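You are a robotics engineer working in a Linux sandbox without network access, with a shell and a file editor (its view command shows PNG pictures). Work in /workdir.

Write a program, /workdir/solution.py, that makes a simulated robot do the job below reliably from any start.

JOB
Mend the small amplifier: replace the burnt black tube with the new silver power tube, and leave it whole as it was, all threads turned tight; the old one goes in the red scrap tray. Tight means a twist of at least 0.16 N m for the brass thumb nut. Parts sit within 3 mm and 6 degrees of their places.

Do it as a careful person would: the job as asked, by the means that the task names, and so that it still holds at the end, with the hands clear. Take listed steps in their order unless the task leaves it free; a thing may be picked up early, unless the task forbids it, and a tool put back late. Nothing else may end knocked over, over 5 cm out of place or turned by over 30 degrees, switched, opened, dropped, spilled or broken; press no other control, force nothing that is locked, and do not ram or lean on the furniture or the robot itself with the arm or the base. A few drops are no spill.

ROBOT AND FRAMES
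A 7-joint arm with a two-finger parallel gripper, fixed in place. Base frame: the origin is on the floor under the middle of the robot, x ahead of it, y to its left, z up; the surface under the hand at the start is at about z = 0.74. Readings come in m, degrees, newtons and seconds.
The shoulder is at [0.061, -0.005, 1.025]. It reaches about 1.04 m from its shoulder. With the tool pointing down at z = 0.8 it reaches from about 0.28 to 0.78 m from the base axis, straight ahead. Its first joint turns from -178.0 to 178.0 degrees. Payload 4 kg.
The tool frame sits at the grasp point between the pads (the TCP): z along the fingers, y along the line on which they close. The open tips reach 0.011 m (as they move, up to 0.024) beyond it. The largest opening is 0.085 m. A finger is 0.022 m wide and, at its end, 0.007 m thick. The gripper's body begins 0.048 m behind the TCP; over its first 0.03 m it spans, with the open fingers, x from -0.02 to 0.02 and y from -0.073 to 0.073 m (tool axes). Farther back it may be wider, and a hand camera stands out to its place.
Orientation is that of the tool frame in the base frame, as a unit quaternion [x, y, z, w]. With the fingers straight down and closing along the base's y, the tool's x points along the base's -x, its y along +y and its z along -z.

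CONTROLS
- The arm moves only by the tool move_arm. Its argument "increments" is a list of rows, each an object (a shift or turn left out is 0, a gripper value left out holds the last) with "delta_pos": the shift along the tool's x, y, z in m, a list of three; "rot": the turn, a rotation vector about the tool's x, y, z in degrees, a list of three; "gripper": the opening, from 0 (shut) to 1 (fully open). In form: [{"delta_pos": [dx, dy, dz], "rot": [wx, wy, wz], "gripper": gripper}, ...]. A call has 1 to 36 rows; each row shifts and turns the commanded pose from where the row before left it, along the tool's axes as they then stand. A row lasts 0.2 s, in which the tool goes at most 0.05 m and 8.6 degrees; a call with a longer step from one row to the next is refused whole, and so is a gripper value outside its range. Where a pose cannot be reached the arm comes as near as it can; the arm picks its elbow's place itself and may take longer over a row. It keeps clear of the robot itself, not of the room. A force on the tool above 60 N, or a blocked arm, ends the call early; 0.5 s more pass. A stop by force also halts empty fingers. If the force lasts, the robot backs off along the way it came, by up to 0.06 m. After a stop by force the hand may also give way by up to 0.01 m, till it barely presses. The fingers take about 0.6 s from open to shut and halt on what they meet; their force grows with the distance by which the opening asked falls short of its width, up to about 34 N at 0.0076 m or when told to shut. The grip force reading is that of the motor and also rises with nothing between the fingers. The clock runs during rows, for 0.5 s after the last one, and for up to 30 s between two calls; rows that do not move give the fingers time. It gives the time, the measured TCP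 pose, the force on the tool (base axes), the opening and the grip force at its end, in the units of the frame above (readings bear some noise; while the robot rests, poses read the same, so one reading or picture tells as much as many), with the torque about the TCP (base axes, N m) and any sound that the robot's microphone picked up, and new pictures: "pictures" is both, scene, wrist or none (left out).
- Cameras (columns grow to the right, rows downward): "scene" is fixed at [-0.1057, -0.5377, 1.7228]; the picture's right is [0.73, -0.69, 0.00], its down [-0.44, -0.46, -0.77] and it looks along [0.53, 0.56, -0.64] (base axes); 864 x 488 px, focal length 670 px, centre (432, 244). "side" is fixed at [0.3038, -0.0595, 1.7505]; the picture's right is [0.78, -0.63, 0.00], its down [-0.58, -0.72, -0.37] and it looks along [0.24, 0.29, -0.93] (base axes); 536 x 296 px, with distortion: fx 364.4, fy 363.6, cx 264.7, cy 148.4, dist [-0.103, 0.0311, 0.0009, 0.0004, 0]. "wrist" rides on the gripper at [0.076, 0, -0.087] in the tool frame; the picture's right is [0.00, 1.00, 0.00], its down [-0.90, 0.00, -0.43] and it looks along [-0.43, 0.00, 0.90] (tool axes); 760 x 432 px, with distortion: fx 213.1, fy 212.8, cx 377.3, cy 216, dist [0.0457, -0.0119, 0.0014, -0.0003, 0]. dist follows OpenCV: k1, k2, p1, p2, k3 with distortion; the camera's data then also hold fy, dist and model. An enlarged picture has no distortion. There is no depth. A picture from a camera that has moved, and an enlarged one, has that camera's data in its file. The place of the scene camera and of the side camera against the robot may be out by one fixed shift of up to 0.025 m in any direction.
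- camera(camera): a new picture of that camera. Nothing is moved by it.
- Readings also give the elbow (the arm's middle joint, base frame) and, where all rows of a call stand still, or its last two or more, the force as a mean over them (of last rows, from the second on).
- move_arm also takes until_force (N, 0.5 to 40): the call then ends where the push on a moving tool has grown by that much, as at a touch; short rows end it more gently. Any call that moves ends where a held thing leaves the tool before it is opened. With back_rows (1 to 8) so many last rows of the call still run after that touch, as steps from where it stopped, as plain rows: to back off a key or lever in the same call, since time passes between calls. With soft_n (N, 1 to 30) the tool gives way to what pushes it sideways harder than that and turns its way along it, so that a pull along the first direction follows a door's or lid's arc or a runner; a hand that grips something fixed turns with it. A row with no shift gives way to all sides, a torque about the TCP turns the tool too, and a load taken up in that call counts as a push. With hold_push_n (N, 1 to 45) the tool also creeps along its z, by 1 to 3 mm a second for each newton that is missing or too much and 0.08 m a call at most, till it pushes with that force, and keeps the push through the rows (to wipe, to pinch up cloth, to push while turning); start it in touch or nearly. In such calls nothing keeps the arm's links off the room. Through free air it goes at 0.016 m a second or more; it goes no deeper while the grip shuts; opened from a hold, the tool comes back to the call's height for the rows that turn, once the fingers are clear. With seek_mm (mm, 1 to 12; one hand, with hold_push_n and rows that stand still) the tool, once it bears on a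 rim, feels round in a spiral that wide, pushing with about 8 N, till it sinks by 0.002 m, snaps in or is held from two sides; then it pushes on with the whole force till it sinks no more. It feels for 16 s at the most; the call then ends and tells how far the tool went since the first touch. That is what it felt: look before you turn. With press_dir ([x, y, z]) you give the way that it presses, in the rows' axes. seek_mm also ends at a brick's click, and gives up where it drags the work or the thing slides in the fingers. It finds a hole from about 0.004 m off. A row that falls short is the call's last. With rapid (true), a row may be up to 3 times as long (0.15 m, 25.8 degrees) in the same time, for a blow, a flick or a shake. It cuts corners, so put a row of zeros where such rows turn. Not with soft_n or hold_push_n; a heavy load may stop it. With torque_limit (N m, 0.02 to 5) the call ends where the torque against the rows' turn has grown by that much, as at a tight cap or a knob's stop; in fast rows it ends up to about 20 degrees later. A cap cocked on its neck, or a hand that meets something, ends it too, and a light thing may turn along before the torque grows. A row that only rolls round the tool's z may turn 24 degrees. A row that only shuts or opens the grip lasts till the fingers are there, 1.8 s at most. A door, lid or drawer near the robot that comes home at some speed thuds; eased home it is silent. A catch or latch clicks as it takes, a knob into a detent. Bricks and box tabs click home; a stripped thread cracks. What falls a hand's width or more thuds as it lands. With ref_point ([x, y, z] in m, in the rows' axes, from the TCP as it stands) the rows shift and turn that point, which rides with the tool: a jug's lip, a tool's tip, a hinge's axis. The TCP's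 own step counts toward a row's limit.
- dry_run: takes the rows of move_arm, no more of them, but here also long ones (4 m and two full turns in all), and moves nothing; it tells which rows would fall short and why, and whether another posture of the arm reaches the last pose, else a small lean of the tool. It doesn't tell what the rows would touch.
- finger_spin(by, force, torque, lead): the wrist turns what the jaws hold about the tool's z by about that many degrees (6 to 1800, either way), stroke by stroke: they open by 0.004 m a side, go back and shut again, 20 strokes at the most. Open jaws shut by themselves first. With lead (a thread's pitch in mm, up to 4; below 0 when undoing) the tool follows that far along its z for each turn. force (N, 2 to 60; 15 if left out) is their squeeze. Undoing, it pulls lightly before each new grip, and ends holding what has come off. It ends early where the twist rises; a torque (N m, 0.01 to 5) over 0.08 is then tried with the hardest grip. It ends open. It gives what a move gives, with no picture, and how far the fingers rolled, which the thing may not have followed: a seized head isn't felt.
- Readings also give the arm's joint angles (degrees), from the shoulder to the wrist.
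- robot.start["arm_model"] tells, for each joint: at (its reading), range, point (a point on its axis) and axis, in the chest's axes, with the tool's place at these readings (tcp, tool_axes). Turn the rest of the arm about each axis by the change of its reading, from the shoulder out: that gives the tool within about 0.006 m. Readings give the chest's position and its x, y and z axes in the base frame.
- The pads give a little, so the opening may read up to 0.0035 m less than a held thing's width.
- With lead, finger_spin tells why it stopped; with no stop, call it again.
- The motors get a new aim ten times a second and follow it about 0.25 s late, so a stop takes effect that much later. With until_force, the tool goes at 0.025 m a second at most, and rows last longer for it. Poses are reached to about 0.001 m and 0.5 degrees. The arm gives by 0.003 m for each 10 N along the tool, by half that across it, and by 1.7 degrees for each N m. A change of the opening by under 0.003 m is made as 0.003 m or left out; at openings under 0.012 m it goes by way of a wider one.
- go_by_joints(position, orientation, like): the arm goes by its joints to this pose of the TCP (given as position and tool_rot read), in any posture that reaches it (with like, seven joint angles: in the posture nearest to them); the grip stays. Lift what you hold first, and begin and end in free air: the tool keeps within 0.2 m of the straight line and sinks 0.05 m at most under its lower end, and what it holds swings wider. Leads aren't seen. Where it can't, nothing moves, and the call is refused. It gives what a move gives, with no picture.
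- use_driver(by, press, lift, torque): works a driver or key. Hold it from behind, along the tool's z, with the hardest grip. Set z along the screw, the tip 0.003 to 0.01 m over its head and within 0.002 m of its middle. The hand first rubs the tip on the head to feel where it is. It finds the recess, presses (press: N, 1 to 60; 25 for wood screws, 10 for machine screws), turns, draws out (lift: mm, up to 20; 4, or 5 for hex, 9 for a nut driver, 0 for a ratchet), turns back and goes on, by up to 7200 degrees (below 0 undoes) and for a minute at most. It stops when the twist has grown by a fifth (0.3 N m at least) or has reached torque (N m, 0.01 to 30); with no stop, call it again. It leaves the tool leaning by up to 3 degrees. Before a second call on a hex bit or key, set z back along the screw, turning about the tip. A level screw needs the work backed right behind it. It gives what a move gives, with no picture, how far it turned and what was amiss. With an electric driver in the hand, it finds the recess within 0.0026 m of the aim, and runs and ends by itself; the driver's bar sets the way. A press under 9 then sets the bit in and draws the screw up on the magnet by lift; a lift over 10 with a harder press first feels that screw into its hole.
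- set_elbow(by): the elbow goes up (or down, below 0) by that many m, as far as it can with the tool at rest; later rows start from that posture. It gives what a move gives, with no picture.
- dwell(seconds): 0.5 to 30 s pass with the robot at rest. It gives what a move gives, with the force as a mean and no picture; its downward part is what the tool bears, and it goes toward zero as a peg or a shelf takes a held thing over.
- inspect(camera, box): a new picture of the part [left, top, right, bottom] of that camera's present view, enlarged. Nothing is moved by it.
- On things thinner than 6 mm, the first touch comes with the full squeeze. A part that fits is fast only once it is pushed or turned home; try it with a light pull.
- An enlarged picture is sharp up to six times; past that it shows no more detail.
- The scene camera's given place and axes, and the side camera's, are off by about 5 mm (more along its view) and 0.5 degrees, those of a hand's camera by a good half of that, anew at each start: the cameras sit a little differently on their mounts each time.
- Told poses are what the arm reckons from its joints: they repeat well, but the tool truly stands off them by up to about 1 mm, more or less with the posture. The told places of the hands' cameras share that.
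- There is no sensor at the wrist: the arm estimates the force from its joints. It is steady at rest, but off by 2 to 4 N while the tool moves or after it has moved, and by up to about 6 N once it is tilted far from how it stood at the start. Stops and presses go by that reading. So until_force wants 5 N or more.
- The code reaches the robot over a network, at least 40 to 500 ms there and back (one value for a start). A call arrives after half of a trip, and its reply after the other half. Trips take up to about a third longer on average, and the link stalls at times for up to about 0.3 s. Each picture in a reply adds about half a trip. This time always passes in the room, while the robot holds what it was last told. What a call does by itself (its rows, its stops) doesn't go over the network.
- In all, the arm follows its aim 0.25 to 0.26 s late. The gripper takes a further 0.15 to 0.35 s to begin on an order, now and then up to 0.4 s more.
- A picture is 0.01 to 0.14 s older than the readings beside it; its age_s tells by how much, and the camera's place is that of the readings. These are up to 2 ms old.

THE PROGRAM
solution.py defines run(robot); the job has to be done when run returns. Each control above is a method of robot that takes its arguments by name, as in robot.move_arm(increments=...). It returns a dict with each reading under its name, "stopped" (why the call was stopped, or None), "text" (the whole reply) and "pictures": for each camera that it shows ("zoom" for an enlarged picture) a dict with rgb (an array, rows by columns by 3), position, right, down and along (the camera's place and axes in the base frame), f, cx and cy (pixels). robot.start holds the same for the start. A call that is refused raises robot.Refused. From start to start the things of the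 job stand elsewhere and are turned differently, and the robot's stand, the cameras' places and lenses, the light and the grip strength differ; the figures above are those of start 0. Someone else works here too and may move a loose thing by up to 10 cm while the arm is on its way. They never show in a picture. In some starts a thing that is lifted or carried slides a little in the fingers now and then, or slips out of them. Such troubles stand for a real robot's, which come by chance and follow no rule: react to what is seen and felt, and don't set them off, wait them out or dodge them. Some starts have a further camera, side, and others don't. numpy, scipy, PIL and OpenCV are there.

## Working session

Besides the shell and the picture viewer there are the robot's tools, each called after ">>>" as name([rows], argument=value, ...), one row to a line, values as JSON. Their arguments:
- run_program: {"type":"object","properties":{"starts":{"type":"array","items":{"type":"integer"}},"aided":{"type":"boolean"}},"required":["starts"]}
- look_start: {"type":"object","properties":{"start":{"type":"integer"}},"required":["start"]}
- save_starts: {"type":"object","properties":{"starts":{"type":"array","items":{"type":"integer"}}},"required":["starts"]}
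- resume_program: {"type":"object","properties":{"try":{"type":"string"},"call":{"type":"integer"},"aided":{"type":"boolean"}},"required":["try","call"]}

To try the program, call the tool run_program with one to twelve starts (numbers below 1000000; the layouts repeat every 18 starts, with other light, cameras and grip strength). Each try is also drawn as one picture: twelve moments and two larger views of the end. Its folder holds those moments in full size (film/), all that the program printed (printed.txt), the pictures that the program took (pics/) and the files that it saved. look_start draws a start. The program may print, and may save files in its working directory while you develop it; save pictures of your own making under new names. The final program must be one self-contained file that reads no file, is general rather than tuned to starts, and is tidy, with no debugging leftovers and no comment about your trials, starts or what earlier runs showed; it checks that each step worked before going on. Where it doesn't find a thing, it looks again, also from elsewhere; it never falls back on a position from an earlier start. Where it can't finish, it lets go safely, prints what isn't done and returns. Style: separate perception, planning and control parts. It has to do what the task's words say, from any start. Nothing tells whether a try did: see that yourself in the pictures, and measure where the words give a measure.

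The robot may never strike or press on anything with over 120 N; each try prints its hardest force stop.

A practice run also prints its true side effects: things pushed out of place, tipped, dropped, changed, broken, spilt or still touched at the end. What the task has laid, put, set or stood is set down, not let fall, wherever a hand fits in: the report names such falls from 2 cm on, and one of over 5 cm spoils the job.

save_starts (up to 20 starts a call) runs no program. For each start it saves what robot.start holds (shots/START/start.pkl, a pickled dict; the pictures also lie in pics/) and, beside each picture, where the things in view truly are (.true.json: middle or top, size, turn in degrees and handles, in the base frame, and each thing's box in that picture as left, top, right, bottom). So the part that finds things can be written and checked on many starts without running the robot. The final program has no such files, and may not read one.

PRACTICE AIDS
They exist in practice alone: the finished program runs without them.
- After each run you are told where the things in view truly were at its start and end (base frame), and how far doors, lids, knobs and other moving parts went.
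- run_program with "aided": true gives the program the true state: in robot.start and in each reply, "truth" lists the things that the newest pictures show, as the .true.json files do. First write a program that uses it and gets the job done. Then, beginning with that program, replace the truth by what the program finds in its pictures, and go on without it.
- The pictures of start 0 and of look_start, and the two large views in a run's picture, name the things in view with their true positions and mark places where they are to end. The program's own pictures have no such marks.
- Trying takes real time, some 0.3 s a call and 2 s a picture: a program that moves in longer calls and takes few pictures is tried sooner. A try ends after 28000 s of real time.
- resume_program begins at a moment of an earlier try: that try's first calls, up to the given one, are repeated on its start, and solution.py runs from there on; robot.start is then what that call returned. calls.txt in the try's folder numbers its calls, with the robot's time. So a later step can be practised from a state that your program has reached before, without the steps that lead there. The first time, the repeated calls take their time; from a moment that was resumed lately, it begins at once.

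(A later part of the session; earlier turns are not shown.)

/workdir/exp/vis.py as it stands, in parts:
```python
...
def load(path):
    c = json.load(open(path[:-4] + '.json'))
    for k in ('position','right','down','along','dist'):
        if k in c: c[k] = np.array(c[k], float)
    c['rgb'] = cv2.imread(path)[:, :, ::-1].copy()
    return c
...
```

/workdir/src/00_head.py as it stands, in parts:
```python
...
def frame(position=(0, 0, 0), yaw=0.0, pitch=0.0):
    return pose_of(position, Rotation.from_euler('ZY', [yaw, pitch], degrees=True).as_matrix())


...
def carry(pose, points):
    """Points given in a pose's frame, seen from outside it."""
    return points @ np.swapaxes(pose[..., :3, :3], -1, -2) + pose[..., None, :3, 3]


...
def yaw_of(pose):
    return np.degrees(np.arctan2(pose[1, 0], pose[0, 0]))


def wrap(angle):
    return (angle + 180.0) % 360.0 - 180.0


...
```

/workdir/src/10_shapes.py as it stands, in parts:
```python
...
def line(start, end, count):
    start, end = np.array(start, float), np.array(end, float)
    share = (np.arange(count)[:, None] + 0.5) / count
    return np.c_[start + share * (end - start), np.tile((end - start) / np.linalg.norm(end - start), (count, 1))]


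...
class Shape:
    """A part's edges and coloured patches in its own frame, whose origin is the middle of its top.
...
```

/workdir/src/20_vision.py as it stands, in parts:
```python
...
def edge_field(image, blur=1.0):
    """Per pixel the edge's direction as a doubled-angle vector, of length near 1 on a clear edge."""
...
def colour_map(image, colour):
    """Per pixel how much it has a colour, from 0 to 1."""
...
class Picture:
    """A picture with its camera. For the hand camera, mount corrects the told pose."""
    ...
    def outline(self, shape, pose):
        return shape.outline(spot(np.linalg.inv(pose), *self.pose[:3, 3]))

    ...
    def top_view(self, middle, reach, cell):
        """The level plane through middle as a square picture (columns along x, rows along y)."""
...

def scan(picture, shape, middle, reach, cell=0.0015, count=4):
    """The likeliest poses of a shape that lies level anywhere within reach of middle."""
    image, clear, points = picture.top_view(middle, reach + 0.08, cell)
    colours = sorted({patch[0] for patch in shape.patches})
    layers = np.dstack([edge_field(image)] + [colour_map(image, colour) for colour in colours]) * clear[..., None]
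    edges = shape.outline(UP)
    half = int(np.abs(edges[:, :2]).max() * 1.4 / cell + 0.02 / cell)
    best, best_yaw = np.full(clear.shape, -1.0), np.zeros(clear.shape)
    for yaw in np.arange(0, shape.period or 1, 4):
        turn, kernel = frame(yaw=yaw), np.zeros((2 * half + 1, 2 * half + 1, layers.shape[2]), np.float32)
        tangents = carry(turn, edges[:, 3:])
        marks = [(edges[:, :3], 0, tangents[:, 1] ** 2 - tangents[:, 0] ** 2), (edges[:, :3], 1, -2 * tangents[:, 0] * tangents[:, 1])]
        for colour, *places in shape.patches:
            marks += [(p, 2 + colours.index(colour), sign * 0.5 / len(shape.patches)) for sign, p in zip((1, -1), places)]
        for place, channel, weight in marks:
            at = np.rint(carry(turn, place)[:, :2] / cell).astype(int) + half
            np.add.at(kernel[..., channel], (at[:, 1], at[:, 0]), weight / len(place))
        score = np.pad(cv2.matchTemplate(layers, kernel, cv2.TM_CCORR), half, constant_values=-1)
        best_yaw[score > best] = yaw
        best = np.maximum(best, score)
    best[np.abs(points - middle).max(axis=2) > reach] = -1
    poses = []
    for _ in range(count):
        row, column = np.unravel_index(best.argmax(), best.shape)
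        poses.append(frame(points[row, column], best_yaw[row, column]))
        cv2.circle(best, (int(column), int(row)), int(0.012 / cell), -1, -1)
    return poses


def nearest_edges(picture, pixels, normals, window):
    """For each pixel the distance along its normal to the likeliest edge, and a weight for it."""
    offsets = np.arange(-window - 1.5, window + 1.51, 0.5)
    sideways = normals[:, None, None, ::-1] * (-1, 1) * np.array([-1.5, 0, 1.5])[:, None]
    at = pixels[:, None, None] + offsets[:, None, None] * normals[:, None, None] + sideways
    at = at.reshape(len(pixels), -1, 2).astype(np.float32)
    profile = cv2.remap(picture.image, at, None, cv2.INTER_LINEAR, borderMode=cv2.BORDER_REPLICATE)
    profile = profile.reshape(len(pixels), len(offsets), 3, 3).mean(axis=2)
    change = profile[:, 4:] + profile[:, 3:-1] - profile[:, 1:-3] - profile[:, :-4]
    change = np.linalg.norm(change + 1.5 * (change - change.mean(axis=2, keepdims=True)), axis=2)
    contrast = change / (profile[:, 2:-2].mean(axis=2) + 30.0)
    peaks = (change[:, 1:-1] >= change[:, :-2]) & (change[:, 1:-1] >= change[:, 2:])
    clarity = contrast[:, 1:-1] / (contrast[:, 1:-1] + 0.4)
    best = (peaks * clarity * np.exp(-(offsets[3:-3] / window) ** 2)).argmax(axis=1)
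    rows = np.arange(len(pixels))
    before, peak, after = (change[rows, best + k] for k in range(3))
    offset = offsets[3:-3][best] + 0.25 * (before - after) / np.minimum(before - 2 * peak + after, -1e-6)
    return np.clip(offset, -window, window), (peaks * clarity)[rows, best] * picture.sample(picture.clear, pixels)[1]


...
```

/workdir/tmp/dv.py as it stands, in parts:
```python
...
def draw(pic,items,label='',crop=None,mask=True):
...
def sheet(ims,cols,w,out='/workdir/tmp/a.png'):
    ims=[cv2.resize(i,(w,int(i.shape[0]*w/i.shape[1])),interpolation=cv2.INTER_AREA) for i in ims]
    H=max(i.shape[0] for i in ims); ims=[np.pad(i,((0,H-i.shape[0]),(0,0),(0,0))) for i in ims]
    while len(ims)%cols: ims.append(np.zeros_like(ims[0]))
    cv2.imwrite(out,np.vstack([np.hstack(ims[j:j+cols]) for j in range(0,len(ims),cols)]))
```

View /workdir/tmp/a.png

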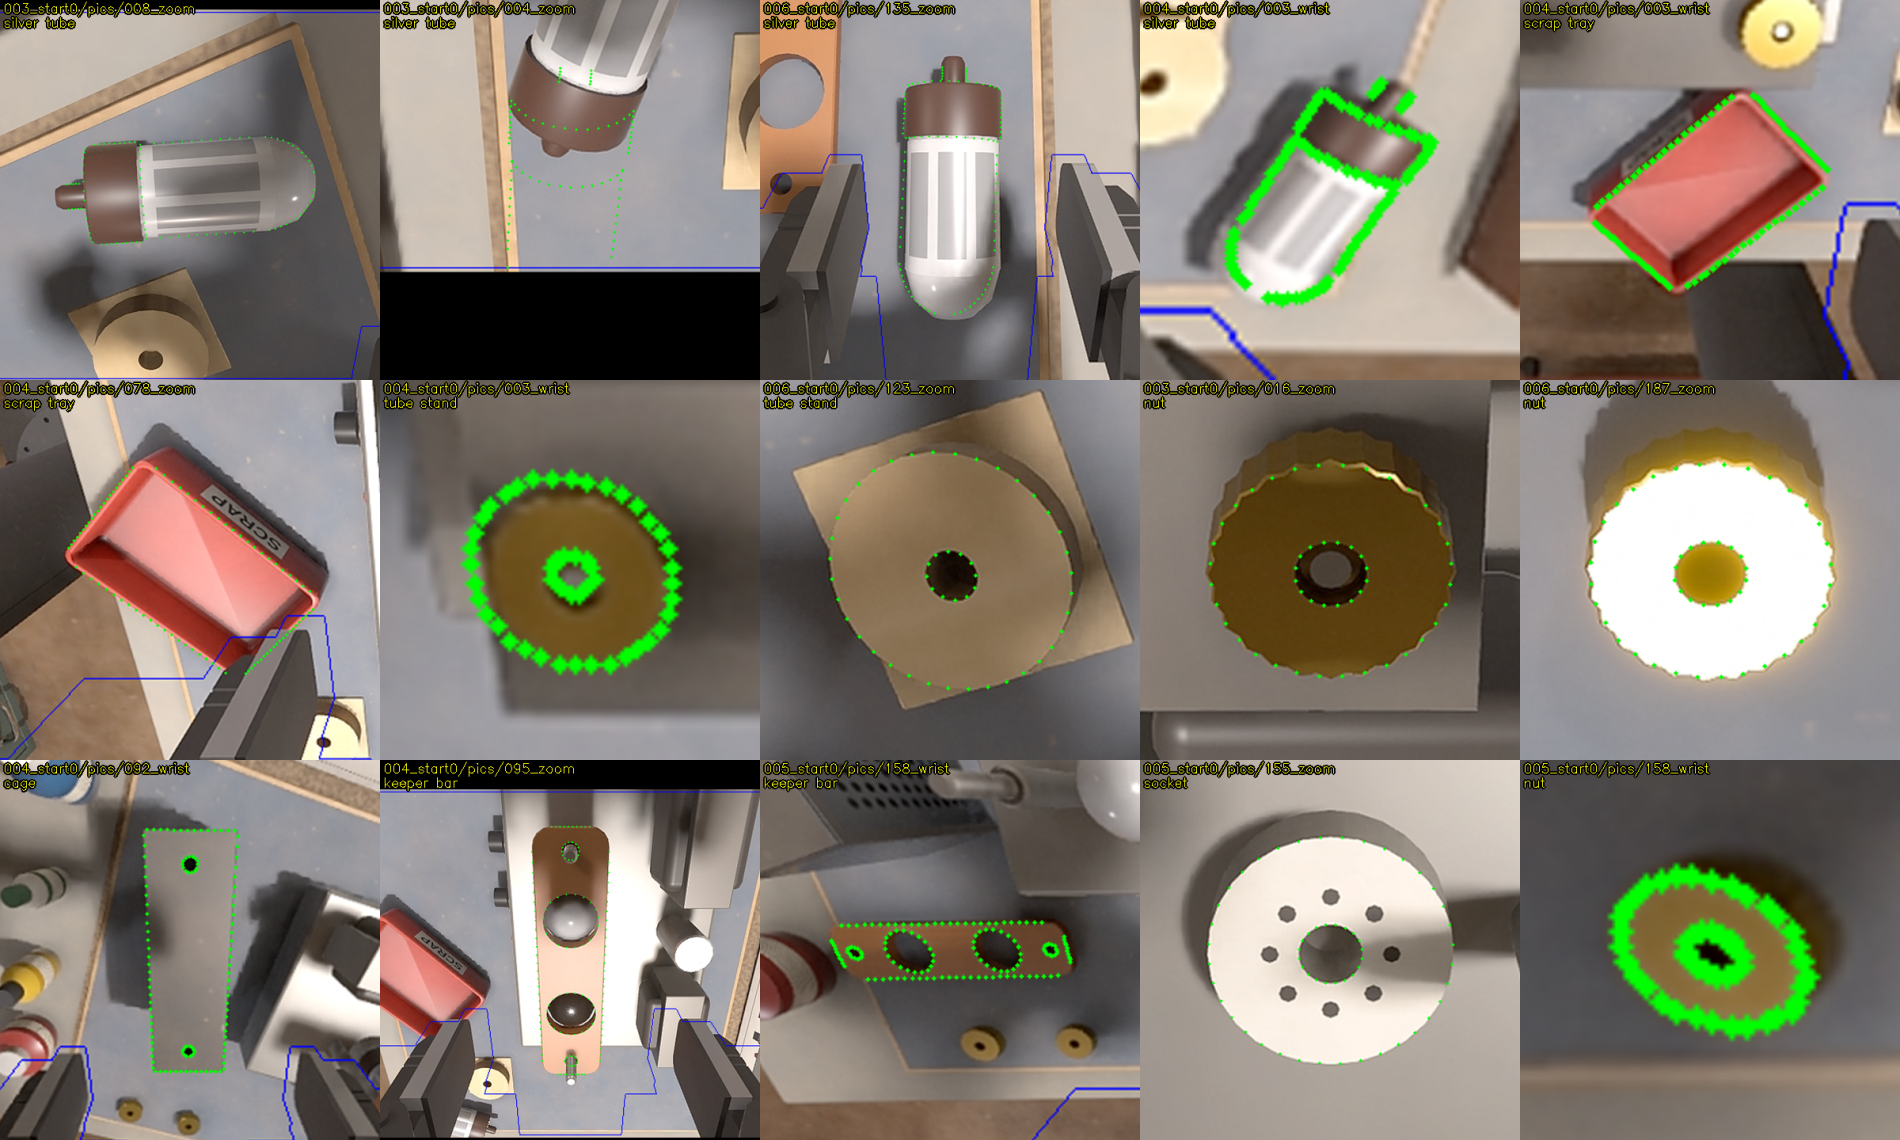

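```bash
cd /workdir; python3 - <<'E'
import re
s=open('src/20_vision.py').read()
old=s[s.index('def scan('):s.index('def nearest_edges')]
new='''def scan(picture, shape, middle, reach, cell=0.0015, count=3):
    """The likeliest poses of a shape that lies level anywhere within reach of middle."""
    eye = picture.pose[:3, 3] - middle

    def flattened(points, turn):
        points = carry(turn, points)
        return eye[:2] + (points[:, :2] - eye[:2]) * (eye[2] / (eye[2] - points[:, 2:]))

    stencils = []
    colours = sorted({patch[0] for patch in shape.patches})
    for yaw in np.arange(0, shape.period or 1, 5):
        turn = frame(yaw=yaw)
        edges = shape.outline(eye @ turn[:3, :3])
        at = flattened(edges[:, :3], turn)
        along = flattened(edges[:, :3] + 1e-4 * edges[:, 3:], turn) - at
        angle = 2 * np.arctan2(along[:, 1], along[:, 0])
        marks = [(at, 0, -np.cos(angle)), (at, 1, -np.sin(angle))]
        for colour, *places in shape.patches:
            marks += [(flattened(points, turn), 2 + colours.index(colour), sign * 0.5 / len(shape.patches))
                      for sign, points in zip((1, -1), places)]
        stencils.append((yaw, marks))
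    half = int(max(np.abs(mark[0]).max() for _, marks in stencils for mark in marks) / cell) + 1
    image, clear, points = picture.top_view(middle, reach + half * cell, cell)
    layers = np.dstack([edge_field(image)] + [colour_map(image, colour) for colour in colours]) * clear[..., None]
    scores = []
    for _, marks in stencils:
        kernel = np.zeros((2 * half + 1, 2 * half + 1, layers.shape[2]), np.float32)
        for at, channel, weight in marks:
            columns, rows = np.rint(at / cell).astype(int).T + half
            np.add.at(kernel[..., channel], (rows, columns), weight / len(at))
        scores.append(cv2.matchTemplate(layers, kernel, cv2.TM_CCORR))
    best, which, poses = np.max(scores, axis=0), np.argmax(scores, axis=0), []
    for _ in range(count):
        row, column = np.unravel_index(best.argmax(), best.shape)
        poses.append(frame(points[row + half, column + half], stencils[which[row, column]][0]))
        cv2.circle(best, (int(column), int(row)), int(0.012 / cell), -1, -1)
    return poses


'''
s=s.replace(old,new)
s+='''
def find_board(pictures):
    """The amplifier's frame, roughly, from the blue board with its paler surround; and how sure that is."""
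    cell, middle = 0.006, np.array([0.45, 0.0, BOARD_LEVEL])
    blue, seen = 0.0, 0.0
    for picture in pictures:
        image, clear, points = picture.top_view(middle, 1.1, cell)
        level = np.log(image + 6.0)
        tint = level[..., 2] - level[..., 0]
        weight = clear * (image.mean(axis=2) > 45) * (np.abs(level[..., 0] - level[..., 1]) < 0.25)
        tint -= np.percentile(tint[weight > 0], 70) if weight.any() else 0.0
        blue, seen = blue + weight * np.clip(tint / 0.12 + 0.7, -1, 1) - 0.5 * (clear - weight), seen + clear
    blue = (blue / np.maximum(seen, 1)).astype(np.float32)
    half = int(0.4 / cell)
    steps = np.arange(-half, half + 1) * cell
    grid = np.stack(np.broadcast_arrays(steps[None, :], steps[:, None], 0.0), -1)
    centres = points[half:-half, half:-half]
    best = (-1.0, None)
    for yaw in np.arange(-120, 121, 3):
        x, y, _ = np.moveaxis(grid @ frame(yaw=yaw)[:3, :3], -1, 0)
        outside = np.maximum(np.abs(x - np.mean(BOARD_X)) - np.ptp(BOARD_X) / 2, np.abs(y - np.mean(BOARD_Y)) - np.ptp(BOARD_Y) / 2)
        inner, outer = (outside < 0) & ((x < -0.06) | (np.abs(y) > 0.12)), (outside > 0) & (outside < 0.04)
        score = cv2.matchTemplate(blue, (inner / inner.sum() - outer / outer.sum()).astype(np.float32), cv2.TM_CCORR)
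        score[centres @ frame(yaw=yaw)[:3, 0] < 0.25] = -1
        at = np.unravel_index(score.argmax(), score.shape)
        if score[at] > best[0]:
            best = (float(score[at]), frame(centres[at], yaw))
    return best[1], best[0]

'''
open('src/20_vision.py','w').write(s)
E
cat > tmp/t2.py <<'E'
exec(open('/workdir/tmp/dv.py').read())
for s in range(18):
    S=pickle.load(open(f'shots/{s}/start.pkl','rb'))
    T=json.load(open(f'shots/{s}/pics/000_scene.true.json'))['things']; cg=T[0]
    P={k:Picture(v,opening=.085 if k=='wrist' else None) for k,v in S['pictures'].items()}
    out=f"{s} start {np.array(S['position'])} "
    for keys in (['scene','wrist'],['scene'],['wrist'],['scene','wrist','side']):
        t=time.time(); q,sc=find_board([P[k] for k in keys])
        out+=f"| {(q[:2,3]-cg['centre'][:2])*1000//1} {wrap(yaw_of(q)-cg['yaw']-90):.0f} {sc:.2f} "
    print(out,round(time.time()-t,1))
E
python3 tmp/t2.py
cat > tmp/t3.py <<'E'
exec(open('/workdir/tmp/dv.py').read())
ims=[]
for s in (1,3,8,15):
    S=pickle.load(open(f'shots/{s}/start.pkl','rb')); cg=json.load(open(f'shots/{s}/pics/000_scene.true.json'))['things'][0]
    A=frame([*cg['centre'][:2],.747],cg['yaw']+90); p=Picture(S['pictures']['scene'])
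    sh=Shape('l',[line((.174,y,-.007),(.174+.265*np.tan(np.radians(a)),y,.258),25) for y,a in ((.18,30),(-.2,30))]+[line((.174,-.2,-.007),(.174,.18,-.007),30)],0,0,None)
    ims.append(draw(p,[(sh,A),(BOARD,A),(LID,A)]))
sheet(ims,2,800)
E
python3 tmp/t3.py
```

```text
0 start [0.39 0.21 1.12] | [5. 9.] 0 0.92 | [17. 14.] 0 0.79 | [-1.  3.] 0 1.07 | [11. 14.] 0 0.94  0.4
1 start [0.11 0.36 1.09] | [ 5. -6.] 0 0.92 | [ 5. -6.] 0 0.86 | [ 5. -6.] 0 0.58 | [ -1. -12.] 0 0.86  0.3
2 start [0.42 0.19 1.09] | [ 9. 11.] 0 1.07 | [ 9. 17.] 0 1.00 | [ 3. -7.] 0 1.13 | [ 3. 11.] 0 0.94  0.4
3 start [ 0.38 -0.    1.18] | [9. 7.] 0 1.03 | [9. 7.] 0 0.72 | [3. 7.] 0 1.01 | [ 3. 13.] 0 0.97  0.3
4 start [ 0.38 -0.02  1.14] | [-27.   4.] -3 0.75 | [-57. -21.] -3 0.76 | [ 4. -9.] 0 0.72 | [-9. -3.] -3 0.83  0.4
5 start [0.13 0.35 1.13] | [-16.  24.] 0 0.89 | [-16.  24.] 0 1.06 | [-16. -13.] -6 0.75 | [-16.  24.] 0 0.89  0.3
6 start [0.38 0.03 1.14] | [-6. 28.] 0 0.85 | [ 1. 28.] 0 0.90 | [-12.  -8.] 0 0.96 | [-6. 28.] 0 0.92  0.3
7 start [ 0.38 -0.01  1.12] | [-19.  -2.] 0 0.86 | [-13.   5.] 0 0.70 | [-25. -14.] -3 0.92 | [-19.  -8.] 0 0.75  0.4
8 start [ 0.31 -0.34  1.08] | [ -1. -14.] 0 0.81 | [ -1. -20.] 0 0.81 | [5. 5.] 0 0.79 | [ 5. -2.] 0 0.84  0.3
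9 start [0.41 0.16 1.09] | [-34. -15.] -9 0.75 | [513. -57.] 78 0.71 | [-34.  -9.] -3 0.87 | [-4. -9.] 0 0.86  0.4
10 start [ 0.3  -0.23  1.19] | [-10.   6.] 0 0.89 | [-10.  13.] 0 0.96 | [9. 1.] 0 0.86 | [-4.  6.] 0 0.79  0.3
11 start [ 0.38 -0.18  1.17] | [31. 21.] 0 0.65 | [31. 21.] 0 0.76 | [-12.  -4.] 0 0.64 | [ 7. -4.] 0 0.75  0.7
12 start [0.36 0.1  1.16] | [ -6. -12.] 0 0.88 | [ -36. -269.] -3 0.60 | [-12. -12.] 0 0.94 | [  7. -12.] 0 0.95  0.3
13 start [ 0.02 -0.38  1.15] | [-10.  26.] 3 0.68 | [-40. -16.] -3 0.70 | [-244. -160.] -3 0.73 | [ 9. 15.] 0 0.85  0.3
14 start [ 0.23 -0.29  1.12] | [ 21. -10.] 0 0.96 | [ 27. -10.] 0 0.98 | [  3. -10.] 0 1.04 | [ 15. -15.] 0 0.96  0.4
15 start [ 0.45 -0.31  1.08] | [ 391. -463.] -90 0.88 | [ 391. -463.] -90 0.88 | [6. 4.] 0 0.80 | [-6.  4.] 0 0.78  0.4
16 start [ 0.31 -0.34  1.1 ] | [ 3. -5.] 0 1.07 | [  3. -17.] 0 0.87 | [9. 1.] 0 0.78 | [ 9. -5.] 0 1.11  0.4
17 start [ 0.36 -0.3   1.12] | [-10.   3.] 0 1.08 | [-10.   3.] 0 0.91 | [3. 3.] 0 0.89 | [-4.  9.] 0 1.05  0.4
```

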